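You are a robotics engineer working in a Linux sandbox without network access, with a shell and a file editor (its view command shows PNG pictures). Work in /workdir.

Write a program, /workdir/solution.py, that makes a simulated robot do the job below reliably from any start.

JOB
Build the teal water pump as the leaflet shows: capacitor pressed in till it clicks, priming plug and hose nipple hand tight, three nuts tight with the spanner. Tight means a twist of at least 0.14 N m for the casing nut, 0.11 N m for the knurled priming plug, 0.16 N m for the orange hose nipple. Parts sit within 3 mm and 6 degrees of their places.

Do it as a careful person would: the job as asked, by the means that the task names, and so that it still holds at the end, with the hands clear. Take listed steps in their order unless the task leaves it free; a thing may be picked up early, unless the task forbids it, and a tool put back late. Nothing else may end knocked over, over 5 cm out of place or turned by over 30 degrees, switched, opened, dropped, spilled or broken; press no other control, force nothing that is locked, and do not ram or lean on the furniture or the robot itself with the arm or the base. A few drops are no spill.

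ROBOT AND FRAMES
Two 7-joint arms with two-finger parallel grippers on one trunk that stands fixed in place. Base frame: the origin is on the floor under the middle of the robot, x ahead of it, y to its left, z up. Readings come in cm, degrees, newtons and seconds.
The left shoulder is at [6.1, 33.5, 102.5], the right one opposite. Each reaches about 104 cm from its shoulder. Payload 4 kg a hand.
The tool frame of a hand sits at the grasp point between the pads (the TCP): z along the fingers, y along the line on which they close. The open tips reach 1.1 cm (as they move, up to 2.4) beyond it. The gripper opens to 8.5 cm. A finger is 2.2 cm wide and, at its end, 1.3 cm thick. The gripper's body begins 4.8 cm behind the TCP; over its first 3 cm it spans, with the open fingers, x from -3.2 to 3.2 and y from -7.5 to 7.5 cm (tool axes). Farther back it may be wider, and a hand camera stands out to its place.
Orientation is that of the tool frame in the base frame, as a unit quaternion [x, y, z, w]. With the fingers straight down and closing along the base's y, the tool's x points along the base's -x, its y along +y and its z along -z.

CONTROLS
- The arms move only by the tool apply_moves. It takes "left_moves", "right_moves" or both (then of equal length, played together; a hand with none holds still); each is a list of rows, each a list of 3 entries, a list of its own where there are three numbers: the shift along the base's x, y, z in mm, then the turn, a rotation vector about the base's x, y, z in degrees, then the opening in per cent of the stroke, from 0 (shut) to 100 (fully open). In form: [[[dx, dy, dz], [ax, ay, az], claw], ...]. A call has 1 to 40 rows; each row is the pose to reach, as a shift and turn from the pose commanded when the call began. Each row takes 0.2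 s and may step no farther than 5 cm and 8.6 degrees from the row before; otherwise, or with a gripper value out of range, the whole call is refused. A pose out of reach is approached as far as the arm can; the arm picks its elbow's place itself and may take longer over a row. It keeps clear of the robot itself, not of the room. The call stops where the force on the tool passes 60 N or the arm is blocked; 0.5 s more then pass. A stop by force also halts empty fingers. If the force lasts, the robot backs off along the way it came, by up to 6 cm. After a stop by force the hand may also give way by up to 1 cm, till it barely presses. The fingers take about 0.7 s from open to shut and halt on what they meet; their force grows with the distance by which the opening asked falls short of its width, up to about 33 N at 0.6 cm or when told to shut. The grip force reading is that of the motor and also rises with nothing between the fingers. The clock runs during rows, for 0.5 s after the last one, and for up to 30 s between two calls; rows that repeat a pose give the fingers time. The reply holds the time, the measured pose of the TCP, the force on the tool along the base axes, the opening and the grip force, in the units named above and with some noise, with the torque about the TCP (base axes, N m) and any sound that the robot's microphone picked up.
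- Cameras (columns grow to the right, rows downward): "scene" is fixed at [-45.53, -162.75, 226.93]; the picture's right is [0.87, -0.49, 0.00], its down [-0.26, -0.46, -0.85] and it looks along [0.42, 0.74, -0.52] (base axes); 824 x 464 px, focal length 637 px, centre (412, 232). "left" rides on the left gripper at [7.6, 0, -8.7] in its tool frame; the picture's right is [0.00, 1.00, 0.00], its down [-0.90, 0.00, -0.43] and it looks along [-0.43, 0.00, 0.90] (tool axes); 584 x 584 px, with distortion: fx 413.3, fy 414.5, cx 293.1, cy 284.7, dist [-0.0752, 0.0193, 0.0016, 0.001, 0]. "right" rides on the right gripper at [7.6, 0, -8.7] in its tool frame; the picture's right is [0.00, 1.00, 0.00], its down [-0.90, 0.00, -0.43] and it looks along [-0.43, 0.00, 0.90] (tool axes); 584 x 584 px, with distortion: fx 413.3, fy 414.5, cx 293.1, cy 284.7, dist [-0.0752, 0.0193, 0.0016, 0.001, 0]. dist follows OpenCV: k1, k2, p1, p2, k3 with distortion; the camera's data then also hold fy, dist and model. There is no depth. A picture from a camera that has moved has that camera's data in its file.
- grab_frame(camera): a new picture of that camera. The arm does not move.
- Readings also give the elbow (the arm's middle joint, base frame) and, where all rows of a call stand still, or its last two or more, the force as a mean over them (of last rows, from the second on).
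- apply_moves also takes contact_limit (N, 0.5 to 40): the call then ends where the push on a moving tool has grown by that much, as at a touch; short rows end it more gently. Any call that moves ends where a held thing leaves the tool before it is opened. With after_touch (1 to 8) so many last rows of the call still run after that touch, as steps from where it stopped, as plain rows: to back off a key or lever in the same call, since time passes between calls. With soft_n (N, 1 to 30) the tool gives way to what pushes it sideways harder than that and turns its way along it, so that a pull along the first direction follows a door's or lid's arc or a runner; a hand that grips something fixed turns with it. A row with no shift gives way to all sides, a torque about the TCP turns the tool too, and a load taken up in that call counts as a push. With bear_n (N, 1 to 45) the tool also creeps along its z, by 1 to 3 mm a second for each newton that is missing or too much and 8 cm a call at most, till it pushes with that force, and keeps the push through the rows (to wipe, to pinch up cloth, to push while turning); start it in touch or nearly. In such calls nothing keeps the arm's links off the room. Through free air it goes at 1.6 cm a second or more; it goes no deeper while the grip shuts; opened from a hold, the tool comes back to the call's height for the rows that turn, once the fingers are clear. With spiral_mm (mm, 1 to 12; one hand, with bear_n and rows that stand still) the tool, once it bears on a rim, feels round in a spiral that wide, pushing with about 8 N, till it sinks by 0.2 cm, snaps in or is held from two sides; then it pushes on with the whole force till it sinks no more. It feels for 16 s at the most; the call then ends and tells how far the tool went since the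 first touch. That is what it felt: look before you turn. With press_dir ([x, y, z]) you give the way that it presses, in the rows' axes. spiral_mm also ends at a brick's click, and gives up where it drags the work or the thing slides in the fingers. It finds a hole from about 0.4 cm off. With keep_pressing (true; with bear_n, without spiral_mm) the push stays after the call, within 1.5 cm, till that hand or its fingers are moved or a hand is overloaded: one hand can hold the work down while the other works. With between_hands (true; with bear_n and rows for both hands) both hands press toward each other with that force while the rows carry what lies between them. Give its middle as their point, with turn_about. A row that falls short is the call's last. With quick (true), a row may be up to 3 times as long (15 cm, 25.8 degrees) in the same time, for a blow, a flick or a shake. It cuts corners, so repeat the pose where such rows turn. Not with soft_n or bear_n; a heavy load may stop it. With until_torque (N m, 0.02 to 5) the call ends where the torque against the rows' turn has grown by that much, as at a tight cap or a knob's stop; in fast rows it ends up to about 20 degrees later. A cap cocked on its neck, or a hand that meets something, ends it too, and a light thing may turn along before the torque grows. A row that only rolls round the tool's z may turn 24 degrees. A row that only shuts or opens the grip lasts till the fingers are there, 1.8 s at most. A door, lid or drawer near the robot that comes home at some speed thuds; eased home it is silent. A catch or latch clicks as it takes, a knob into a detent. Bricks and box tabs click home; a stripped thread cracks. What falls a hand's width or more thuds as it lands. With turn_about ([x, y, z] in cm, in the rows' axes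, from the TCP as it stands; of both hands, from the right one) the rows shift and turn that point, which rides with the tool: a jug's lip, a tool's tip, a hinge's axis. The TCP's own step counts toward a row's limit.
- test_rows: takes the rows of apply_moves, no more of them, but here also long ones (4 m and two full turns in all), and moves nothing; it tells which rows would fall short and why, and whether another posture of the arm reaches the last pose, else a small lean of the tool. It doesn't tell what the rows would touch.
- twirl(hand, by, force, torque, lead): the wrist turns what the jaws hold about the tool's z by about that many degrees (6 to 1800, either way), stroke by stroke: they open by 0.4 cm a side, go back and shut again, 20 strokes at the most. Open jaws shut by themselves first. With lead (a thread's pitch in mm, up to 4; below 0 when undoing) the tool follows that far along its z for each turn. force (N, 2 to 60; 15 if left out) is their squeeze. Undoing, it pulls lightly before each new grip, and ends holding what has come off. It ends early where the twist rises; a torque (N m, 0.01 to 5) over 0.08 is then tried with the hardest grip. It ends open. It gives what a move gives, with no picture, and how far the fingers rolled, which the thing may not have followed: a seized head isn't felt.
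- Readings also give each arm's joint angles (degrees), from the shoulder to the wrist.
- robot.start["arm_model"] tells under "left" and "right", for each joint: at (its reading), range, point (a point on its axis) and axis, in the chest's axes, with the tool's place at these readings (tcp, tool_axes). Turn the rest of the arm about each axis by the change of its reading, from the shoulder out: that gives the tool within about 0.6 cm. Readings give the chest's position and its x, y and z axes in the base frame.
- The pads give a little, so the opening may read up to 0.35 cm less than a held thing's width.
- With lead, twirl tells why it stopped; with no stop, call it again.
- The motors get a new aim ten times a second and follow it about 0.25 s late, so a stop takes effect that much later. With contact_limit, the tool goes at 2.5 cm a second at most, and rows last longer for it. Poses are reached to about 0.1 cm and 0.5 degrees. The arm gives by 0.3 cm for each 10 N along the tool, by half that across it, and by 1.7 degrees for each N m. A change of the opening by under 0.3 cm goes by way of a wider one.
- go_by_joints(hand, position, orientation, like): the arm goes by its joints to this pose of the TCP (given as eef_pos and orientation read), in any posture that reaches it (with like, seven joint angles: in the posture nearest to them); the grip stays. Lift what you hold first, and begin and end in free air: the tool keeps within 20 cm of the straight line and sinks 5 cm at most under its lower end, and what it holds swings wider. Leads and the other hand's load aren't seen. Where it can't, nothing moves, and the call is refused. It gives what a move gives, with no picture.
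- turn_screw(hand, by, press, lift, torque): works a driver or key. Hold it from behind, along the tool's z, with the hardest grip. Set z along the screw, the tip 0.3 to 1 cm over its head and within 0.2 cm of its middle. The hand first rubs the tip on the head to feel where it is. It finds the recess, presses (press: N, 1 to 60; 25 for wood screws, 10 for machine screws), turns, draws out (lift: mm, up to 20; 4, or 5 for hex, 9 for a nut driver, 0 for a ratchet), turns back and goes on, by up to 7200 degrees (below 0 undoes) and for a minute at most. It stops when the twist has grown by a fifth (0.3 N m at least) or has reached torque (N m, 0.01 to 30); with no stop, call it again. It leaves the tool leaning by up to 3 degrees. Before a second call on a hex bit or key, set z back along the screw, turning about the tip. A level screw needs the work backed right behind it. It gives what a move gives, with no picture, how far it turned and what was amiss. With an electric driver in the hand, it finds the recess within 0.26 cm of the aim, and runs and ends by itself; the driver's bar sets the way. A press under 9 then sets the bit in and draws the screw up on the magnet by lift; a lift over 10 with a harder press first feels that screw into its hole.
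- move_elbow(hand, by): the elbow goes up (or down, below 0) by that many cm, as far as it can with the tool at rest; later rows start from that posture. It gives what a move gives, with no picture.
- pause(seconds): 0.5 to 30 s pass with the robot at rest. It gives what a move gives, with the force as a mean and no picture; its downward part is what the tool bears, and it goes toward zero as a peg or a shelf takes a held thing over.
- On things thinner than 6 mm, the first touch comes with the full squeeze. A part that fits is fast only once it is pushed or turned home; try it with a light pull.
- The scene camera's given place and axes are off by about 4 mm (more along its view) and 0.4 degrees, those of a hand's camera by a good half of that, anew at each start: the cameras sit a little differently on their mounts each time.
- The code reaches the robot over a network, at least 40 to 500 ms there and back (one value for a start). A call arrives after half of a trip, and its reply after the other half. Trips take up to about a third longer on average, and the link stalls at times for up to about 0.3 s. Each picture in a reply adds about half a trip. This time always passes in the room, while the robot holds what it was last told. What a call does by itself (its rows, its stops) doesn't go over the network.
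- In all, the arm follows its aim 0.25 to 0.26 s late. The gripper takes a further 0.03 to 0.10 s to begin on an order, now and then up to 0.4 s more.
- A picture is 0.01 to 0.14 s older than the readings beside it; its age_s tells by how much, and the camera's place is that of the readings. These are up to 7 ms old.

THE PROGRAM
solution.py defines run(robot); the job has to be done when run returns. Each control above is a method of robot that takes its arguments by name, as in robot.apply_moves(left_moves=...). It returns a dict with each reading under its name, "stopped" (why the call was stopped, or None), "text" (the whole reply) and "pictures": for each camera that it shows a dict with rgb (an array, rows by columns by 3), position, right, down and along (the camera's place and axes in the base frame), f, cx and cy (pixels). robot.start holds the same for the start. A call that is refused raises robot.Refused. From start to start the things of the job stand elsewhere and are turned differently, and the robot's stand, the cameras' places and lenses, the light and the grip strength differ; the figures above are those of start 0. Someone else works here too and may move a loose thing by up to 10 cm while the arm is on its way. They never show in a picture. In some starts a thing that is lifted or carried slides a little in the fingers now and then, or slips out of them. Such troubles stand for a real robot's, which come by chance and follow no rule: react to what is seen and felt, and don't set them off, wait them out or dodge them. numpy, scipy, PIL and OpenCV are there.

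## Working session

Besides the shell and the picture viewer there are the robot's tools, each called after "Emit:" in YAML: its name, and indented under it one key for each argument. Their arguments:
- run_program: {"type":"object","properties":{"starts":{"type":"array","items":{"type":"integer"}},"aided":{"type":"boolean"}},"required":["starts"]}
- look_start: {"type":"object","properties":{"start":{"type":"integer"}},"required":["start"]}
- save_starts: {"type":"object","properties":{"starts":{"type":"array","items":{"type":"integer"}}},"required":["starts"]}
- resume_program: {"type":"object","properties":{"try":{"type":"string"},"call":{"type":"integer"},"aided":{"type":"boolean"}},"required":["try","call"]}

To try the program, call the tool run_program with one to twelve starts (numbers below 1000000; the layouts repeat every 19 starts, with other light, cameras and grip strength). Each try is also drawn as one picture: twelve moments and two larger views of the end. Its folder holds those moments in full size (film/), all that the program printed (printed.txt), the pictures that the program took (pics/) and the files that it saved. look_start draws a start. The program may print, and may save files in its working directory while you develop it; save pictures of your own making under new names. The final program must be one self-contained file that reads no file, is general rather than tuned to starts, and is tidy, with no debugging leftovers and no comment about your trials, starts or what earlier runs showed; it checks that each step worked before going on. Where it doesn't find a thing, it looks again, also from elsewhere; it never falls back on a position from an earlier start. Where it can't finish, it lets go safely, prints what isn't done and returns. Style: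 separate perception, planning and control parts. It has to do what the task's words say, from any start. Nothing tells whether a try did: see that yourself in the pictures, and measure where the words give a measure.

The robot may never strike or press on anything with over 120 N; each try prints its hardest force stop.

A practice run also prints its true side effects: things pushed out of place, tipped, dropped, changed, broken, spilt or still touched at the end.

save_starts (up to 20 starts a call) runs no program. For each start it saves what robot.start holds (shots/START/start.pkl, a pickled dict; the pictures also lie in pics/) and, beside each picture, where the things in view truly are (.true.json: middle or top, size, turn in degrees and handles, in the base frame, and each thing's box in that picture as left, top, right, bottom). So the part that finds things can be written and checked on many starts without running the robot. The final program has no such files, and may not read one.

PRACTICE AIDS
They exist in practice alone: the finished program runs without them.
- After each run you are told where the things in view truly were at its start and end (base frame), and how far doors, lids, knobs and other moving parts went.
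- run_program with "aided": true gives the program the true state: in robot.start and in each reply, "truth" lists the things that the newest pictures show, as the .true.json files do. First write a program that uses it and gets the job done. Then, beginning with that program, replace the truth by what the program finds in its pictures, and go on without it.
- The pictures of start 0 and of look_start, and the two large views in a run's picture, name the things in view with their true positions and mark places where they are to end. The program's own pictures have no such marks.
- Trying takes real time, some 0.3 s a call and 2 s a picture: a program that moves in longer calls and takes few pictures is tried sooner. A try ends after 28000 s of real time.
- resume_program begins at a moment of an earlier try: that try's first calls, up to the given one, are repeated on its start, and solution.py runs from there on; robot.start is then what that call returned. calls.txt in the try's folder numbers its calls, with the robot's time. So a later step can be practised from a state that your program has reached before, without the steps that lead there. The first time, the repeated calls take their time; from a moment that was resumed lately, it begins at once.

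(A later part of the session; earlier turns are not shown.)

```bash
cd /workdir; cat dev/src/30_percept.py
```

```text
# ======================================================================================
# Perception
# ======================================================================================

def edge_field(image):
    """Edges as ridges of height about 1, their direction doubled so that polarity drops out."""
    smooth = cv2.GaussianBlur(image, (0, 0), 0.7)
    gx, gy = (cv2.Sobel(smooth, cv2.CV_32F, *order, scale=1 / 8) for order in ((1, 0), (0, 1)))
    xx, yy, xy = (gx * gx).sum(2), (gy * gy).sum(2), (gx * gy).sum(2)
    peak = cv2.GaussianBlur(cv2.dilate(xx + yy, np.ones((3, 3))), (0, 0), 1.0)
    return np.dstack([xx - yy, 2 * xy]) / (peak + 30.0)[..., None]


def sample(image, pixels):
    grid = np.clip(pixels, -9, 9999).astype(np.float32).reshape(-1, pixels.shape[-2], 2)
    return cv2.remap(image, grid, None, cv2.INTER_LINEAR).reshape(*pixels.shape[:-1], -1)


class View:
    """A picture of the hand camera with the camera's place."""

    def __init__(self, picture, tool, width, mount):
        self.rgb = self.layers = picture["rgb"]
        self.matrix = np.array([[picture["f"], 0, picture["cx"]],
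                                [0, picture.get("fy", picture["f"]), picture["cy"]], [0, 0, 1.0]])
        self.dist = np.array(picture.get("dist", np.zeros(5)), float)
        axes = np.array([picture["right"], picture["down"], picture["along"]]).T
        self.given = frame(picture["position"], Rotation.from_matrix(axes).as_matrix())
        self.tool, self.width = tool, width
        self.correct(mount)
        self.fields = {}
        self.white = self.cast()

    def correct(self, mount):
        self.pose = self.given @ mount
        self.eye = self.pose[:3, 3]
        self.clear = self.clear_of_fingers()

    def clear_of_fingers(self):
        mask = np.ones(self.rgb.shape[:2], np.float32)
        for box in finger_boxes(self.width):
            self.paint(mask, place(self.tool, box_points(box)), 0)
        mask[-42:] = 0
        return mask

    def paint(self, mask, points, value):
        cv2.fillConvexPoly(mask, cv2.convexHull(self.project(points).round().astype(np.int32)), value)

    def masked(self, points, clear):
        """The same view with the patch round some points hidden or uncovered."""
        view = copy.copy(self)
        view.clear, view.fields = self.clear.copy(), {}
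        view.paint(view.clear, points, float(clear))
        return view

    def tinted(self):
        """The same view with edges that go by colour rather than by brightness."""
        view = copy.copy(self)
        r, g, b = cv2.split(cv2.GaussianBlur(self.rgb.astype(np.float32), (0, 0), 0.6) + 12)
        view.layers, view.fields = np.dstack([0.3 * g, 150 * np.log(r / g), 150 * np.log(g / b)]), {}
        return view

    def cast(self):
        """The picture's colour cast, from the grey fingers."""
        fingers = self.rgb[cv2.erode(1 - self.clear, np.ones((15, 15))) > 0][::7].astype(float) + 1
        return np.median(fingers / fingers[:, 1:2], axis=0)

    def project(self, points):
        local = (points - self.eye) @ self.pose[:3, :3]
        depth = np.maximum(local[..., 2], 0.5)
        x, y = np.clip(local[..., 0] / depth, -1.5, 1.5), np.clip(local[..., 1] / depth, -1.5, 1.5)
        k1, k2, p1, p2, k3 = self.dist
        r2 = x * x + y * y
        gain = 1 + r2 * (k1 + r2 * (k2 + r2 * k3))
        u = x * gain + 2 * p1 * x * y + p2 * (r2 + 2 * x * x)
        v = y * gain + p1 * (r2 + 2 * y * y) + 2 * p2 * x * y
        return np.stack([u * self.matrix[0, 0] + self.matrix[0, 2],
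                         v * self.matrix[1, 1] + self.matrix[1, 2]], -1)

    def rays(self, pixels):
        """Directions of pixels in the camera's axes."""
        flat = cv2.undistortPoints(np.reshape(pixels, (-1, 1, 2)).astype(float), self.matrix, self.dist)
        return np.c_[flat[:, 0], np.ones(len(flat))]

    def pixels_per_cm(self, point):
        return self.matrix[0, 0] / np.linalg.norm(point - self.eye)

    def edges(self, blur=0):
        """The edge field, blurred by so many pixels, and the finger mask as a third layer."""
        if blur not in self.fields:
            if blur:
                edges = cv2.GaussianBlur(self.edges()[..., :2], (0, 0), blur) * np.hypot(1, blur * 0.8)
            else:
                edges = edge_field(self.layers.astype(np.float32)) * self.clear[..., None]
            self.fields[blur] = np.dstack([edges, self.clear]).astype(np.float32)
        return self.fields[blur]

    def plan(self, xs, ys, z):
        """The picture as seen on a level plane, with its mask; rows go with x, columns with y."""
        grid = np.stack(np.broadcast_arrays(xs[:, None], ys[None, :], z), -1)
        pixels = self.project(grid)
        return sample(self.rgb, pixels).astype(np.float32), sample(self.clear, pixels)[..., 0]


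def calibrate(views):
    """The camera's true place on its mount, from features that several views share."""
    sift = cv2.SIFT_create(contrastThreshold=0.015, enable_precise_upscale=True)
    features = []
    for view in views:
        grey = cv2.cvtColor(view.rgb, cv2.COLOR_RGB2GRAY)
        mask = cv2.erode(view.clear, np.ones((15, 15))).astype(np.uint8)
        points, descriptors = sift.detectAndCompute(grey, mask)
        features.append((view.rays([p.pt for p in points]), descriptors))
    pairs = []
    for (i, (rays_i, desc_i)), (j, (rays_j, desc_j)) in itertools.combinations(enumerate(features), 2):
        for best, second in cv2.BFMatcher().knnMatch(desc_i, desc_j, k=2):
            if best.distance < 0.75 * second.distance:
                pairs.append((i, j, rays_i[best.queryIdx], rays_j[best.trainIdx]))
    if len(pairs) < 100:
        raise Failed("too few features to calibrate the hand camera")
    first, second, rays_a, rays_b = (np.array(column) for column in zip(*pairs))
    given = np.array([view.given for view in views])

    def mount_of(x):
        return frame(x[:3], Rotation.from_rotvec(x[3:], degrees=True).as_matrix())

    def misses(x):
        poses = given @ mount_of(x)
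        a = np.einsum("nij,nj->ni", poses[first, :3, :3], rays_a)
        b = np.einsum("nij,nj->ni", poses[second, :3, :3], rays_b)
        base = poses[second, :3, 3] - poses[first, :3, 3]
        spread = np.sqrt((np.cross(base, a) ** 2).sum(1) + (np.cross(base, b) ** 2).sum(1))
        return np.r_[views[0].matrix[0, 0] * (np.cross(a, b) * base).sum(1) / spread, x]

    x = np.zeros(6)
    for scale in (3.0, 1.0, 0.4):
        x = least_squares(misses, x, loss="cauchy", f_scale=scale).x
    return mount_of(x)


def agreement(views, outline, poses, blur=0.0):
    """How well the outline lies on the pictures' edges at each pose: about 0 to 1."""
    poses = np.reshape(poses, (-1, 4, 4))
    total, weight = np.zeros(len(poses)), np.zeros(len(poses))
    for view in views:
        points, tangents = outline.seen_from(place(inverse(poses[0]), view.eye))
        axes = poses[:, :3, :3].transpose(0, 2, 1)
        world = points @ axes + poses[:, None, :3, 3]
        pixels = view.project(world)
        along = view.project(world + 0.01 * tangents @ axes) - pixels
        u, v = along[..., 0], along[..., 1]
        level = min(6, int(round(blur * view.pixels_per_cm(poses[0, :3, 3]))))
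        found = sample(view.edges(level), pixels)
        match = (found[..., 0] * (v * v - u * u) - found[..., 1] * 2 * u * v) / (u * u + v * v + 1e-12)
        total += match.mean(1)
        weight += found[..., 2].mean(1)
    return total / np.maximum(weight, 0.6)


def refine(views, outline, pose, spread, pull=0.0, axes=np.eye(3)):
    """Fits an outline near a pose.

    spread: how far it may be off along and about the axes, six numbers.
    pull: how strongly the fit is drawn back to the given pose.
    """
    rng = np.random.default_rng(0)
    spread = np.array(spread, float)
    centre = place(pose, outline.seen_from(UP + 99)[0].mean(0))
    free = spread > 0
    mean, scatter = np.zeros(free.sum()), np.eye(free.sum()) * 0.5
    count = 40 * free.sum()

    def poses_of(steps):
        full = np.zeros((len(steps), 6))
        full[:, free] = steps * spread[free]
        rotations = Rotation.from_rotvec(full[:, 3:] @ axes.T, degrees=True).as_matrix()
        poses = np.tile(np.eye(4), (len(steps), 1, 1))
        poses[:, :3, :3] = rotations @ pose[:3, :3]
        poses[:, :3, 3] = centre + rotations @ (pose[:3, 3] - centre) + full[:, :3] @ axes.T
        return poses

    for blur in (0.3, 0.2, 0.12, 0.06, 0.04, 0.0, 0.0, 0.0, 0.0, 0.0):
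        steps = mean + rng.standard_normal((count, len(mean))) @ scatter.T
        steps[0] = mean
        scores = agreement(views, outline, poses_of(steps), blur * min(0.6, spread[:3].max()))
        scores -= pull * (steps ** 2).sum(1)
        elite = steps[np.argsort(-scores)[:count // 8]]
        mean = elite.mean(0)
        scatter = np.linalg.cholesky(0.85 * np.atleast_2d(np.cov(elite.T)) + 0.15 * scatter @ scatter.T)
    best = poses_of(mean[None])[0]
    return best, float(agreement(views, outline, best)[0])


def best_yaw(views, outline, pose, period, blur=0.1):
    options = [turned(pose, a, pose[:3, 3], pose[:3, 2]) for a in np.arange(-period / 2, period / 2, 1.0)]
    return options[int(np.argmax(agreement(views, Outline(outline.points, outline.tangents), options, blur)))]


def colour_share(views, part, pose):
    """The share of the part's faces that show its colour; glare counts as half."""
    if not part.spots:
        return 1.0
    points = place(pose, np.vstack([ring(r, z).points for r, z in part.spots]))
    shares = []
    for view in views:
        pixels = view.project(points)
        seen = sample(view.clear, pixels)[:, 0] > 0.9
        if seen.sum() < 5:
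            continue
        r, g, b = ((sample(view.rgb, pixels)[seen] + 1.0) / view.white).T
        level = np.median(view.rgb[:340:8, ::8])
        neutral = (r < 1.35 * b) & (g < 1.35 * r)
        tests = {"grey": neutral, "white": neutral & (g > 1.2 * level),
                 "black": (r < 1.5 * b) & (g < 1.4 * r) & (g < 1.1 * level),
                 "red": r > 1.3 * g, "teal": g > 1.3 * r, "brass": (g > 1.25 * b) & (r / g < 1.12 + 0.12 * g / b)}
        shares.append(np.maximum(tests[part.colour], 0.5 * (g > 235)).mean())
    return float(np.mean(shares)) if shares else 0.0


def circle_peaks(views, part, foot, area, count):
    """Places in an area (x from, x to, y from, y to) where the part's circles show."""
    step = 0.1 if part.radius < 2.5 else 0.15
    pad = max(r for r, _ in part.circles) + 0.5
    xs, ys = (np.arange(low - pad, high + pad, step) for low, high in (area[:2], area[2:]))
    total, weight = np.zeros((2, len(xs), len(ys)), np.float32)
    for view in views:
        plans = {}
        for radius, z in part.circles:
            key = round(z / 0.3)
            if key not in plans:
                image, clear = view.plan(xs, ys, foot + z)
                clear = cv2.erode(clear, np.ones((5, 5)))
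                plans[key] = edge_field(image) * clear[..., None], clear
            edges, clear = plans[key]
            half = int(radius / step) + 4
            row, column = np.mgrid[-half:half + 1, -half:half + 1] * step
            band = np.exp(-0.5 * ((np.hypot(row, column) - radius) / (0.7 * step)) ** 2)
            band /= band.sum()
            angle = 2 * np.arctan2(row, column)
            total += cv2.filter2D(edges[..., 0], -1, band * np.cos(angle))
            total += cv2.filter2D(edges[..., 1], -1, band * np.sin(angle))
            weight += cv2.filter2D(clear, -1, band)
    score = total / (weight + 0.5 * len(part.circles))
    inside = (((xs >= area[0]) & (xs <= area[1]))[:, None] & (ys >= area[2]) & (ys <= area[3]))
    peaks = np.argwhere((score == maximum_filter(score, 7)) & inside)
    peaks = peaks[np.argsort(-score[tuple(peaks.T)])[:count]]
    return [np.array([xs[i], ys[j], foot]) for i, j in peaks]


def showing(views, point, count):
    """The views that show a point best."""
    seen = [view for view in views if sample(view.clear, view.project(point[None]))[0, 0] > 0.5]
    return sorted(seen, key=lambda view: -unit(view.eye - point)[2] * view.pixels_per_cm(point))[:count]


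def detect(views, part, foot, area, taken=(), count=6, rise=0.0):
    """Upright poses of a part in an area with their scores, the best first.

    taken: (pose, radius) of places that belong to other things.
    rise: how far the height of its foot is in doubt.
    """
    found = []
    spots = [spot for spot in circle_peaks(views, part, foot, area, 8 * count)
             if all(gap(frame(spot), pose) > radius for pose, radius in taken)
             and colour_share(views, part, frame(spot)) > 0.3]
    for spot in spots[:count]:
        near = showing(views, spot + UP * part.circles[0][1], 4)
        if not near:
            continue
        pose = frame(spot)
        if part.period:
            pose = best_yaw(near, part.outline, pose, part.period)
        spin = min(10.0, 12.0 / part.radius) if part.period else 0.0
        pose, score = refine(near, part.outline, pose, (0.2, 0.2, rise, 0, 0, spin))
        if all(gap(pose, other) > part.radius for other, _ in found):
            found.append((pose, score * min(1.0, 0.4 + colour_share(near, part, pose))))
    return sorted(found, key=lambda item: -item[1])


def around(pose, reach):
    return pose[0, 3] - reach, pose[0, 3] + reach, pose[1, 3] - reach, pose[1, 3] + reach


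def in_hand(view, part, held):
    """The pose of a held part in the tool's frame, and its score; it may have slid between the pads."""
    expected, axes = view.tool @ held, view.tool[:3, :3]
    if part is ROTOR:
        view = view.masked(place(expected, ring(0.9, part.height).points), clear=True)
    spread = (0.15, 0.15, 0.12, 1, 1.5, 4.0 if part.period else 0.0)
    outline = part.outline + part.skirt
    pose, score = refine([view], outline, expected, spread, 0.01, axes)
    pads = place(view.tool, [0, 0, tip_reach(view.width) - 0.8])
    slides = np.array(list(itertools.product(np.arange(-0.3, 0.31, 0.1), np.arange(-0.6, 3.01, 0.1))))
    pitches = np.arange(-16, 17, 2.0)
    options = np.repeat([[turned(expected, pitch, pads, axes[:, 1]) for pitch in pitches]], len(slides), 0)
    options[..., :3, 3] += (slides @ np.array([axes[:, 0], -UP]))[:, None]
    options, doubts = options.reshape(-1, 4, 4), np.tile(0.006 * np.abs(pitches), len(slides))
    for index in np.argsort(doubts - agreement([view], outline, options, 0.05))[:3]:
        slid, better = refine([view], outline, options[index], spread, 0.01, axes)
        if better - doubts[index] > score + 0.1:
            pose, score = slid, better - doubts[index] - 0.1
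    return inverse(view.tool) @ pose, score


def without(view, bodies):
    """The view without what some things cover."""
    for points in bodies:
        view = view.masked(points, False)
    return view


def past(view, part, held):
    """The view without what a held part covers."""
    return view if part is GASKET else without(view, [place(view.tool @ held, part.body)])


def with_flat_found(view, pose):
    """The impeller's pose turned so that its model's flat lies where its bore is filled in."""
    patch = np.array([[x, y, 1.45] for x in (-0.2, 0, 0.2) for y in (-0.54, -0.6)])
    options = [turned(pose, a, pose[:3, 3]) for a in range(0, 360, 60)]
    light = [sample(view.rgb, view.project(place(option, patch)))[:, :2].mean() for option in options]
    edge = agreement([view], path([(-0.4, -0.48, 1.42), (0.4, -0.48, 1.42)], 0.08), options, 0.03)
    return options[int(np.argmax(light / np.max(light) + edge))]


def shaft_flat(views, rotor):
    """The direction of the flat on the shaft's end."""
    fits = [refine(views, SHAFT_END, turned(rotor, a, rotor[:3, 3]), (0.15, 0.15, 0, 0, 0, 25))
            for a in range(0, 360, 40)]
    return yaw_of(max(fits, key=lambda fit: fit[1])[0])


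def sight_ring(view, spanner, stud):
    """The spanner's pose, the end of the stud that shows through its ring, and the turn of the nut."""
    spanner = refine([view], SPANNER_RING, spanner, (0.15, 0.15, 0.1, 0, 0, 0), 0.01)[0]
    end, score = refine([view], STUD_END, frame(stud), (0.3, 0.3, 0, 0, 0, 0))
    if score > 0.45:
        stud = end[:3, 3]
    yaws = np.arange(0, 60, 2.0)
    nuts = [upright(stud - UP * (STUD_TOP - NUT_FOOT), yaw) for yaw in yaws]
    wave = np.mean(agreement([view], hexagon(1.3, 0.3), nuts, 0.02) * np.exp(6j * np.radians(yaws)))
    if score > 0.45 or abs(wave) > 0.03:
        return spanner, stud, float(np.angle(wave, deg=True) / 6)
    return None


# ------------------------------------------------------------------ things that have gone astray

MAP_STEP = 0.15
MAP_XS, MAP_YS = np.arange(46.0, 91.0, MAP_STEP), np.arange(-10.0, 62.0, MAP_STEP)
MAP_LEVEL = 1.2             # over the bench
LEANING = 25.0              # a part that leans more than this has fallen over


def is_mat(image):
    return np.hypot((image[..., 0] / image[..., 1] - 0.9) / 0.06, (image[..., 2] / image[..., 1] - 0.98) / 0.1) < 1


def is_wood(image):
    return np.hypot(image[..., 0] / image[..., 1] - 1.28, image[..., 2] / image[..., 1] - 0.7) < 0.13


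def bench_map(view, bench):
    """The bench as a view shows it, with the colour cast and the exposure taken out, and its mask."""
    image, clear = view.plan(MAP_XS, MAP_YS, bench + MAP_LEVEL)
    image = (cv2.GaussianBlur(image, (0, 0), 0.7) + 4) / view.white
    return (image / np.median(image[is_mat(image) & (clear > 0.9)])).astype(np.float32), clear > 0.9


def novelties(maps, earlier, part, bench):
    """Points where something of a part's size has turned up on the bench, the plainest first."""
    found, near = [], np.ones((3, 3))
    size = min(part.radius, 2.5) / MAP_STEP
    for (now, clear), (was, _) in zip(maps, earlier):
        change = np.maximum(now - cv2.dilate(was, near), cv2.erode(was, near) - now).max(2)
        plain = is_mat(now) | is_wood(now) | (part.colour != "teal") & (now[..., 1] > 1.3 * now[..., 0])
        density = cv2.GaussianBlur(np.clip(4 * change - 0.3, 0, 1) * (clear & ~plain), (0, 0), 0.7 * size)
        peaks = np.argwhere((density == maximum_filter(density, int(3 * size))) & (density > 0.1))
        found += [(density[i, j], np.array([MAP_XS[i], MAP_YS[j], bench])) for i, j in peaks]
    return [point for _, point in sorted(found, key=lambda item: -item[0])]


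def tumbled(views, part, point):
    """The likeliest poses of a part that has fallen over near a point; the first view is from above."""
    middle, reach = point + UP * max(part.solid.cylinders)[0], 1.2 + 0.25 * max(part.height, part.radius)
    steps = np.arange(-reach, reach, min(0.3, part.radius / 5))
    middles = middle + np.array(list(itertools.product(steps, steps, [0.0])))
    angle = np.clip(60 / part.height, 4, 15)
    found = []
    for yaw, lean in [(0, 180), *itertools.product(np.arange(0, 360, angle), (65, 90, 115))]:
        rotation = turn(UP, yaw) @ turn([1, 0, 0], lean)
        poses = np.tile(frame(rotation=rotation), (len(middles), 1, 1))
        poses[:, :3, 3] = middles - rotation[:, 2] * part.height / 2
        scores = agreement(views[:1], part.solid, poses, min(0.12, part.radius / 12))
        found.append((scores.max(), poses[scores.argmax()]))
    sight = (views[0].eye - middle) / (views[0].eye - middle)[2]
    nudges = np.arange(-0.6, 0.61, 0.12)
    fits = []
    for _, pose in found[:1] + sorted(found[1:], key=lambda item: -item[0])[:10]:
        centre = place(pose, UP * part.height / 2)
        for _ in range(2):
            options = [shifted(turned(pose, dip, centre, pose[:3, 0]), sight * rise)
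                       for dip in np.arange(-12, 13, 3) for rise in np.arange(-2.6, 3.2, 0.2)]
            options = [p for p in options if place(p, part.solid.edges.points)[:, 2].min() > point[2] - 0.4] or [pose]
            pose = options[agreement(views, part.solid, options, 0.07).argmax()]
            options = [pose @ frame(shift) for shift in itertools.product(nudges, nudges, nudges[3:-3:2])]
            pose = options[agreement(views, part.solid, options, 0.05).argmax()]
            centre = place(pose, UP * part.height / 2)
        fits.append(refine(views, part.solid, pose, (0.15, 0.15, 0.15, 0.7 * angle, 0.7 * angle, 0), 0.002, pose[:3, :3]))
    return fits


def red_marks(views, pose):
    """How well the capacitor's red leads and letters show where a pose has them."""
    total = 0.0
    for view, (marks, toll) in itertools.product(views, ((CAPACITOR_LEADS, 0.04), (CAPACITOR_LETTERS, 0.0))):
        points = Solid(marks, CAPACITOR.solid.cylinders).seen_from(place(inverse(pose), view.eye))[0]
        if len(points):
            r, g, b = (sample(view.rgb, view.project(place(pose, points))) / view.white).T
            total += np.sum(((r > 1.25 * g) & (b > 0.85 * g)) - toll)
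    return total


def study(views, part, point, taken):
    """The pose of a part that has come to rest near a point, whichever way up, and its score."""
    def merit(fit):
        edges = sum(len(part.solid.seen_from(place(inverse(fit[0]), view.eye))[0]) for view in views)
        return agreement(views, part.solid, fit[0])[0] * edges ** 0.25 * (0.3 + colour_share(views, part, fit[0]))

    if part is PLUG:
        views = [view.tinted() for view in views]
    area = around(frame(point), 1.5 + part.extent)
    standing = [fit for rise in (0, 1, 2) for fit in detect(views, part, point[2] + rise, area, taken, 2, 0.6)]
    fits = []
    for pose, _ in sorted(standing, key=lambda fit: -fit[1])[:2]:
        straight, tipped = (refine(views, part.outline, pose, (0.3, 0.3, 0.4, lean, lean, 4 * bool(part.period)), 0.002)
                            for lean in (0, 10))
        fits.append(tipped if tipped[1] > straight[1] + 0.04 * bool(part.solid) else straight)
    if part.solid:
        fits += [(pose, score) for pose, score in tumbled(views, part, point)
                 if lean_of(pose) > LEANING and all(gap(pose, other) > radius for other, radius in taken)]
    if not fits:
        return None, 0.0
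    pose, score = max(fits, key=merit if part.solid else lambda fit: fit[1])
    score *= min(1.0, 0.5 + colour_share(views, part, pose))
    if part is CAPACITOR:
        pose = max(pose, part.upended(pose), key=lambda option: red_marks(views, option))
    elif part.solid and part.solid.reversible and lean_of(pose) > 90:
        pose = part.upended(pose)
    if np.radians(lean_of(pose)) * part.extent < 0.13:
        pose = upright(pose[:3, 3], yaw_of(pose))
    return pose, score
```

```bash
cd /workdir; cat dev/hooks.py; cat dev/e.py; cat dev/build.sh dev/sl.sh dev/case.sh dev/tw.py dev/nuts.py dev/ed.py; ls runs | tail -30
```

```text
# ---------------------------------------------------------------- dev hooks
import pickle, time as _time, os as _os, traceback as _tb, sys as _sys, glob as _glob, builtins as _bi, io as _io
DEV = dict(n=0, k=0, t0=_time.time(), truth=None, T=[], job=None, stop=None)
def fmt(p): return f"({p[0,3]:.2f},{p[1,3]:.2f},{p[2,3]:.2f}) y{yaw_of(p):.1f} l{lean_of(p):.1f}"
def rel(t): return f"p{np.round(t[:3,3],2)} r{np.round(turn_between(np.eye(4),t),1)}"
_LOG=open('log.txt','w'); _SH=open('shots.pkl','wb')
def log(*a): _bi.print(*a,file=_LOG,flush=True)
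def print(*a): _bi.print(*a); log('PRINT',*a)
say=print
def _tr(t): return f"{t['name'].split()[-1]} {t['centre']} y{t.get('yaw')} t{t.get('tilt')}".replace(', ',',')
class Spy:
    def __init__(s, robot): s.r = robot; s.start = robot.start; s.Refused = robot.Refused; s.seen={}
    def __getattr__(s, name):
        f = getattr(s.r, name)
        def g(**kw):
            try: r = f(**kw)
            except s.Refused as e:
                log('REFUSED',name,str(e)[:300]); raise
            DEV['n'] += 1
            if name == 'grab_frame':
                p = dict(r['pictures'][kw['camera']]); l = DEV['last']; tr=r.get('truth'); tr=tr['things'] if isinstance(tr,dict) else tr
                p.update(tcp=l['left_eef_pos'], quat=l['left_orientation'], width=l['left_width'], tag=str(DEV['n']), truth=tr, mount=DEV['job'].arm.mount)
                p['png']=cv2.imencode('.jpg',p.pop('rgb'),[1,96])[1]
                pickle.dump(p,_SH); _SH.flush(); DEV['k']+=1
                new=[_tr(t) for t in tr or [] if _tr(t) not in s.seen]; s.seen.update({x:1 for x in new})
                log(f"#{DEV['n']} picture {DEV['k']-1}", 'T '+'; '.join(new) if new else '')
            elif 'left_eef_pos' in r:
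                DEV['last'] = r
                extra = ' | '.join(l for l in r['text'].split('\n') if not l.startswith(('t:', 'left_', 'right_', 'chest', 'left joints', 'truth','stops so far','hardest')))
                if name=='pause' and not extra and _sys._getframe(3).f_code.co_name=='look': return r
                R = Rotation.from_quat(r['left_orientation']).as_matrix()
                o = {k: v for k, v in kw.items() if k not in ('left_moves', 'position', 'orientation', 'like', 'hand','seconds')}
                last=kw['left_moves'][-1] if 'left_moves' in kw else None
                cmd=f"[{len(kw['left_moves'])}] {np.round(last[0],1).tolist()} r{np.linalg.norm(last[1]):.1f} c{last[2]:.0f}" if last else ''
                log(f"#{DEV['n']} {name[:5]} {cmd} {o or ''} t{r['t']} -> {r['left_eef_pos']} y{bearing_of(R[:,0]):.1f} l{np.degrees(np.arccos(np.clip(-R[2,2],-1,1))):.1f} F{r['left_force']}{'M'+str(r['left_mean force']) if 'left_mean force' in r else ''} T{r['left_wrist_torque']} w{r['left_width']} g{r['left_grip_force']} e{r['left_elbow'][1]:.0f} {extra}".replace(', ',','))
            return r
        return g
class _P(pickle.Pickler):
    def persistent_id(s,o): return next(k for k,v in globals().items() if v is o) if isinstance(o,Part) else None
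class _U(pickle.Unpickler):
    def persistent_load(s,n): return globals()[n] if n.isupper() else next(v for v in globals().values() if isinstance(v,Part) and v.name==n)
    def find_class(s,m,n): return globals()[n] if n in ('Thing','Kinematics','Grip','Ground') else super().find_class(m,n)
def _plain(t): return None if t is None else dict(t.__dict__)
def checkpoint(job, index):
    a=job.arm; d={k:v for k,v in job.__dict__.items() if k not in ('arm','things','carried','maps')}
    if job.maps and not _os.path.exists('maps.pkl'): pickle.dump({k:[(i.astype(np.float16),c) for i,c in v] for k,v in job.maps.items()},open('maps.pkl','wb'))
    st=dict(job=d, things=[_plain(t) for t in job.things], carried=next((i for i,t in enumerate(job.things) if t is job.carried),None),
            arm={k:v for k,v in a.__dict__.items() if k not in ('robot','kinematics','reply','heard')}, kin=a.kinematics.__dict__, n=DEV['n'], index=index, t=DEV['last']['t'])
    _os.makedirs('ck',exist_ok=True); _P(open(f"ck/{DEV['n']:04d}.pkl",'wb')).dump(st)
def restore(robot):
    r=robot.start
    if 'left_eef_pos' not in r: r=robot.pause(seconds=0.5); DEV['n']+=1
    DEV['last']=r; best=[]
    for fn in _glob.glob('/workdir/runs/*/ck/*.pkl'):
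        try: st=_U(open(fn,'rb')).load()
        except Exception: continue
        best.append((np.linalg.norm(st['arm']['pose'][:3,3]-r['left_eef_pos'])+np.abs(st['arm']['angles']-r['left_joint angles']).max()/2+abs(st['t']-r['t'])/20,fn,st))
    d,fn,st=min(best,key=lambda b:b[0]); log('RESTORED',fn,round(d,2)); DEV['n']+=st['n']
    arm = Arm.__new__(Arm); arm.robot = robot; arm.kinematics = Kinematics.__new__(Kinematics); arm.kinematics.__dict__.update(st['kin'])
    arm.__dict__.update(st['arm']); arm.heard=''; arm.read(r)
    robot.start=dict(r,arm_model=dict(left=dict(at=[0]*7,range=[[0,1]]*7,point=np.ones((7,3)),axis=np.ones((7,3)),tcp=[0,0,0],tool_axes=np.eye(3))))
    job=_Job(robot); job.arm=arm; job.__dict__.update(st['job'])
    mp=_os.path.dirname(_os.path.dirname(fn))+'/maps.pkl'
    if _os.path.exists(mp): job.maps={k:[(i.astype(np.float32),c) for i,c in v] for k,v in pickle.load(open(mp,'rb')).items()}
    job.things=[Thing(**t) for t in st['things']]; job.carried=None if st['carried'] is None else job.things[st['carried']]
    return job, st['index']
def _logged(name, show):
    f=globals()[name]
    def g(*a,**k):
        r=f(*a,**k); c=_sys._getframe(1)
        if 'self' in c.f_locals or c.f_code.co_name in ('sight_ring','<listcomp>'):
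            try: log('   ',c.f_code.co_name,name,show(r,*a))
            except Exception as e: log('logfail',e)
        return r
    globals()[name]=g
_logged('refine',lambda r,v,o,p,*a:f"{fmt(r[0])} d{np.round((r[0]-p)[:3,3],2)} dy{wrap(yaw_of(r[0])-yaw_of(p)):.1f} s{r[1]:.2f}")
_logged('detect',lambda r,v,part,*a:part.name+' '+' | '.join(f"{fmt(p)} s{s:.2f}" for p,s in r[:2]))
_logged('in_hand',lambda r,v,part,h,*a:f"{part.name} {fmt(v.tool@r[0])} change {rel(inverse(h)@r[0])} s{r[1]:.2f}")
_logged('sight_ring',lambda r,*a:r and f"corner {r[2]:.1f} askew {wrap(r[2]-yaw_of(r[0]),60):.1f} miss {np.round(r[1]-r[0][:3,3],2)}")
_logged('with_flat_found',lambda r,*a:fmt(r))
_logged('choose_grasp',lambda r,*a:r)
_logged('spanner_sweep',lambda r,*a:r and np.round(r,1))
_logged('study',lambda r,v,part,pt,*a:f"{part.name} at {np.round(pt,1)} -> "+(f"{fmt(r[0])} axis b{bearing_of(r[0][:3,2]):.0f} mid {np.round(place(r[0],UP*part.height/2),2)} s{r[1]:.2f}" if r[0] is not None else 'None'))
_logged('novelties',lambda r,*a:[np.round(p[:2],1).tolist() for p in r[:10]])
_logged('choose_lift',lambda r,*a:f"{np.round(r.grasp[:3,3],2)} yaw {yaw_of(r.grasp):.0f} tilt {180-lean_of(r.grasp):.0f} w{r.width:.1f} set {r.tilt:.0f} cost {r.cost:.0f}")
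_logged('choose_spot',lambda r,*a:fmt(r))
_logged('choose_drag',lambda r,*a:f'{fmt(r[0])} shift {np.round(r[1],1)}')
_logged('calibrate',lambda r,*a:rel(r))
def _method(cls,name,show):
    f=getattr(cls,name)
    def g(s,*a,**k):
        r=f(s,*a,**k); log('   ',name,show(r)); return r
    setattr(cls,name,g)
_method(Job,'foot_height',lambda r:f"{r:.2f}")
_method(Job,'shaft_yaw',lambda r:f"{r:.1f}")
_method(Job,'tighten',lambda r:f"TURNED {DEV['job'].spanner_turns} call {DEV['n']} real {_time.time()-DEV['t0']:.0f}")
_method(Job,'pull',lambda r:r)
_method(Job,'run_down',lambda r:f"STROKES {DEV['job'].strokes}")
_method(Arm,'twist',lambda r:f"{r:.3f}")
_Job=Job
class _Stop(BaseException): pass
def _make(robot):
    if robot.start.get('t',1)<0.01: job,index=_Job(robot),0
    else: job,index=restore(robot)
    DEV['job']=job; steps=list(job.steps()); job.steps=lambda: steps[index:]
    attempt=job.attempt; labels=[s[0] for s in steps]
    def wrapped(label,*a,**k):
        if label in labels:
            i=labels.index(label); hide=[job.__dict__.pop(n) for n in ('steps','attempt')]
            checkpoint(job,i); job.steps,job.attempt=hide
            log(f"STEP {i} {label} call {DEV['n']} t{DEV['last']['t']} real {_time.time()-DEV['t0']:.0f} cpu {_time.process_time():.0f}")
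            if DEV['stop'] is not None and i>=DEV['stop']: raise _Stop()
        return attempt(label,*a,**k)
    job.attempt=wrapped
    return job
_run=run
def run(robot):
    global Job
    spy = Spy(robot); DEV['last'] = robot.start; Job=_make
    try: (DEV.get('body') or _run)(spy)
    except _Stop: pass
    except Exception: say(_tb.format_exc())
    finally: import resource; say('rss',resource.getrusage(0).ru_maxrss>>10,'real', round(_time.time()-DEV['t0']), 'calls', DEV['n'], 't', DEV['last']['t'], 'cpu', round(_time.process_time()))
def which_start(robot):
    for k in range(19):
        s=pickle.load(open(f'/workdir/shots/{k}/start.pkl','rb'))
        if np.allclose(s['left_eef_pos'],robot.start['left_eef_pos'],atol=0.08) and np.allclose(s['right_eef_pos'],robot.start['right_eef_pos'],atol=0.08): return k
GRIPS={s.part:s.grip for s in (CAPACITOR_SEAT,ROTOR_SEAT,BEARING_SEAT,SHIELD_SEAT,GASKET_SEAT,SEAL_SEAT,IMPELLER_SEAT,CASING_SEAT,NUT_SEATS[0.0],PLUG_SEAT,NIPPLE_SEAT)}; GRIPS[SPANNER]=SPANNER_GRIP
def inject(job,mode,rng):
    """lets go of the carried thing as a slip would"""
    arm=job.arm; thing=job.carried; arm.load=0; w=arm.width+0.3
    top=arm.kinematics.within_reach(raised(arm.aim,job.clear(job.hang())-arm.aim[2,3]))
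    if mode=='rise':
        n=6; k=rng.integers(0,n); pts=[(between(arm.aim,top,(i+1)/n),w if i>=k else 0) for i in range(n)]
    elif mode=='transit':
        arm.move(top); end=arm.kinematics.within_reach(shifted(top,np.r_[(job.pump-top)[:2,3]*0.8-[4,0],0]))
        n=7; k=rng.integers(0,n); pts=[(between(arm.aim,end,(i+1)/n),w if i>=k else 0) for i in range(n)]
    else:
        g=Ground(job.maps[LEVEL_VIEWS],job.maps[LEVEL_VIEWS],job.bodies(thing),job.bench); ring_=np.vstack([ring(r,0.1).points for r in (1,2,3,4.5)])
        spots=[np.array([x,y,job.bench]) for x in np.arange(56,76,1.0) for y in np.arange(10,50,1.0)]
        spot=min(spots,key=lambda s:g.overlap(ring_+s)+3*rng.random())
        pose=frame(spot+UP*mode[1],hand_axes(rng.uniform(-30,30),mode[0])); arm.travel(pose,job.clear(9),[pose]); k=0; pts=[(pose,w+1)]
    arm.follow(pts+[(pts[-1][0],pts[-1][1])]*3)
    job.lose(thing,pts[min(k+1,len(pts)-1)][0]@thing.held@frame(UP*min(thing.part.height/2,4.2))); job.carried=None; arm.wait(2)
    log('INJECT',thing.part.name,mode,k,'near',np.round(thing.near[:3,3],1))
def drills(robot,plan,seed,limit=2700):
    job=_make(robot); arm=job.arm; job.attempt('finding the parts', job.survey); rng=np.random.default_rng(seed)
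    for part,mode in plan:
        if _time.time()-DEV['t0']>limit: break
        thing=next((t for t in job.things if t.part is part),None); grip=GRIPS[part]
        if thing is None: continue
        def get(grip=grip):
            if not job.carried: job.fetch(thing,grip)
        log('CASE',part.name,mode,'call',DEV['n'],'real',round(_time.time()-DEV['t0']))
        try:
            job.attempt('first',get,replace(grip,tilt=mode[2],low=grip.low+0.1) if len(mode)==3 else grip,tries=2); inject(job,mode,rng); job.withdraw()
            job.attempt('again',get,tries=9)
            log('GOT',part.name,fmt(arm.pose@thing.held),'mid',np.round(place(arm.pose@thing.held,UP*part.height/2),2),'call',DEV['n'])
            job.attempt('back',job.put_back,tries=2)
        except Exception as e:
            log('CASEFAIL',part.name,repr(e) if isinstance(e,Failed) else _tb.format_exc())
            try:
                if job.carried: job.put_back()
            except Exception: job.carried=None; arm.load=0; arm.grip(STROKE)
            job.things.remove(thing); job.withdraw()
    job.sweep(LEVEL_VIEWS[:1])
T=(62,8); FL=(70,8,-28)
PLANS={
 2:[(ROTOR,'rise'),(GASKET,'transit'),(SHIELD,'rise'),(CAPACITOR,'rise'),(PLUG,'rise'),(NIPPLE,'transit'),(IMPELLER,'rise'),(CASING,'rise'),(SEAL,'rise')],
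 5:[(GASKET,'rise'),(ROTOR,'transit'),(CAPACITOR,'transit'),(NIPPLE,'rise'),(SHIELD,'transit'),(PLUG,'transit'),(CASING,'rise'),(IMPELLER,'transit'),(BEARING,'rise')],
 9:[(ROTOR,'rise'),(GASKET,'rise'),(PLUG,'rise'),(CAPACITOR,'rise'),(IMPELLER,'rise'),(NIPPLE,'rise'),(SHIELD,'rise'),(CASING,'transit'),(NUT,'rise')],
 10:[(CAPACITOR,'rise'),(ROTOR,'rise'),(NIPPLE,'rise'),(GASKET,'rise'),(IMPELLER,'rise'),(PLUG,'rise'),(CASING,'rise'),(SHIELD,'rise'),(NUT,'transit')],
}
def body(robot):
    k=which_start(robot); log('START',k)
    if k in PLANS: drills(robot,PLANS[k],k,3000)
    else: _run(robot)
DEV['body']=body
#!/bin/bash
# build.sh final | build.sh [extra.py]
cd /workdir
if [ "$1" = final ]; then cat dev/src/*.py > solution.py; else cat dev/src/*.py dev/hooks.py $1 > solution.py; fi
python3 -m py_compile solution.py
#!/bin/bash
# sl.sh RUN from-regex before after : compact slice of a log
f=/workdir/runs/$1/log.txt; n=$(grep -n -m${5:-1} -E "$2" $f | tail -1 | cut -d: -f1)
sed -n "$((n-$3)),$((n+$4))p" $f | grep -vE "sight_ring refine|picture [0-9]+ $" | sed -E "s/ apply / /; s/ +t[0-9]+\.[0-9] / /; s/ g[0-9.]+ e[0-9]+//; s/F\[[^]]*\]M/M/; s/contact_limit/cl/; s/stopped in row/row/; s/\(left hand\)//; s/the commanded pose is now the measured one/CMD=MEAS/; s/the commanded pose now lies on the row.s line/CMD=LINE/" | cut -c1-${W:-170} | awk '/foot_height|  twist/{printf " %s%s",substr($1,1,1),$2; next}{printf "\n%s",$0}'; echo
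#!/bin/bash
# case.sh RUN "CASE regex" [max lines]: the essentials of one drill case
awk -v pat="$2" '$0~"^CASE "pat{f=1;print;next} f&&/^CASE /{exit} f' /workdir/runs/$1/log.txt | awk '/INJECT/{g=1} g' | grep -E "INJECT|study|choose|PRINT|REFUSED|GOT|picture [0-9]+ T|stopped|leant|thud|spot (detect|refine)" | sed -E "s/ apply / /; s/ +t[0-9]+\.[0-9] / /; s/ g[0-9.]+ e[0-9]+//; s/ T\[[^]]*\]//; s/contact_limit/cl/; s/stopped in row/row/; s/\(left hand\).*//; s/np.float64//g; s/([0-9]\.[0-9]{2})[0-9]+/\1/g; s/^ +//" | cut -c1-${W:-150} | head -${3:-30}
# compact trace of the tightening phase: python3 dev/tw.py 030_start30
import re,sys
for run in sys.argv[1:]:
    L=open(f'/workdir/runs/{run}/log.txt').read().split('\n'); on=False; out=''; seen={}
    for l in L:
        if l.startswith('STEP 12'): on=True
        if l.startswith('STEP 16'): break
        if not on: continue
        if l.startswith('STEP'): out+='\n'+l[:34]
        elif l.startswith('PRINT'): out+='\n  !!'+l[6:].split(': ')[-1]
        elif 'in_hand' in l: m=re.search(r' l(\S+) change p(\[.*?\]) r(\[.*?\])',l); out+=f"\n  hold l{m[1]}"
        elif ' twist ' in l: out+=f" {100*float(l.split()[-1]):.0f}"
        elif ' pull ' in l: out+=' ='+l.split()[-1][0]
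        elif 'TURNED' in l: out+=' TURNED '+l.split(']')[0].split()[-1].strip('[')
        elif 'corner' in l: out+=' a' if not out.endswith('a') else 'a'
        elif "'contact_limit': 2.5" in l: out+=' upX' if 'stopped' in l else ' up.\n   '
        elif "'contact_limit': 3}" in l: out+=' wig'+('X' if 'stopped' in l else '')
        elif 'picture' in l and ' T ' in l and '-t' in sys.argv[0:1]: pass
    print(run,out)
# true yaw of the nuts on the studs over time: python3 dev/nuts.py 030_start30
import re,sys
for run in sys.argv[1:]:
    print(run); last={}; out=''
    for l in open(f'/workdir/runs/{run}/log.txt'):
        if l.startswith('STEP') and 9<=int(l.split()[1])<=16: out+='\n'+l.split(' call')[0][5:]+':'
        if 'TURNED' in l: out+=' [T'+l.split(']')[0].split()[-1].strip('[')+']'
        if ' pull ' in l: out+=' ='+l.split()[-1][0]
        if 'picture' in l:
            for m in re.finditer(r'(nut|housing|casing) \[([\d.]+),([\d.]+),([\d.]+)\] y(\S+) t(\w+)',l):
                x,y,z,yaw=map(float,m.group(2,3,4,5))
                if m[1]=='nut' and z>86:
                    k=1 if y<33 else 2 if y>38.2 and x>70 else 3
                    if last.get(k)!=(z,yaw): out+=f" n{k}:{yaw:.0f}@{z}"
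                    last[k]=(z,yaw)
                if m[1]=='housing' and last.get('h')!=yaw and out.count('\n'): out+=f" H{yaw:.0f}"; last['h']=yaw
    print(out)
H='dev/src/10_head.py'; M='dev/src/20_parts.py'; V='dev/src/30_percept.py'; P='dev/src/40_plan.py'; A='dev/src/50_arm.py'; J='dev/src/60_job.py'
def sub(fn,a,b,n=1):
    s=open(fn).read(); assert s.count(a)>=1,(fn,a)
    if n: assert s.count(a)==n,(fn,a,s.count(a))
    open(fn,'w').write(s.replace(a,b))
def block(fn,start,end,new):
    """replace from the line holding start up to (not including) end"""
    s=open(fn).read(); assert s.count(start)==1,(start,s.count(start)); i=s.index(start); j=s.index(end,i+len(start)) if end else len(s)
    open(fn,'w').write(s[:i]+new+s[j:])
028_start17
028_start2
028_start3
028_start5
028_start7
028_start9
029_start1
029_start10
029_start12
029_start13
029_start15
029_start2
029_start3
029_start4
029_start5
029_start6
029_start7
029_start9
030_start10
030_start19
030_start2
030_start23
030_start25
030_start26
030_start27
030_start30
030_start33
030_start35
030_start5
030_start9
```

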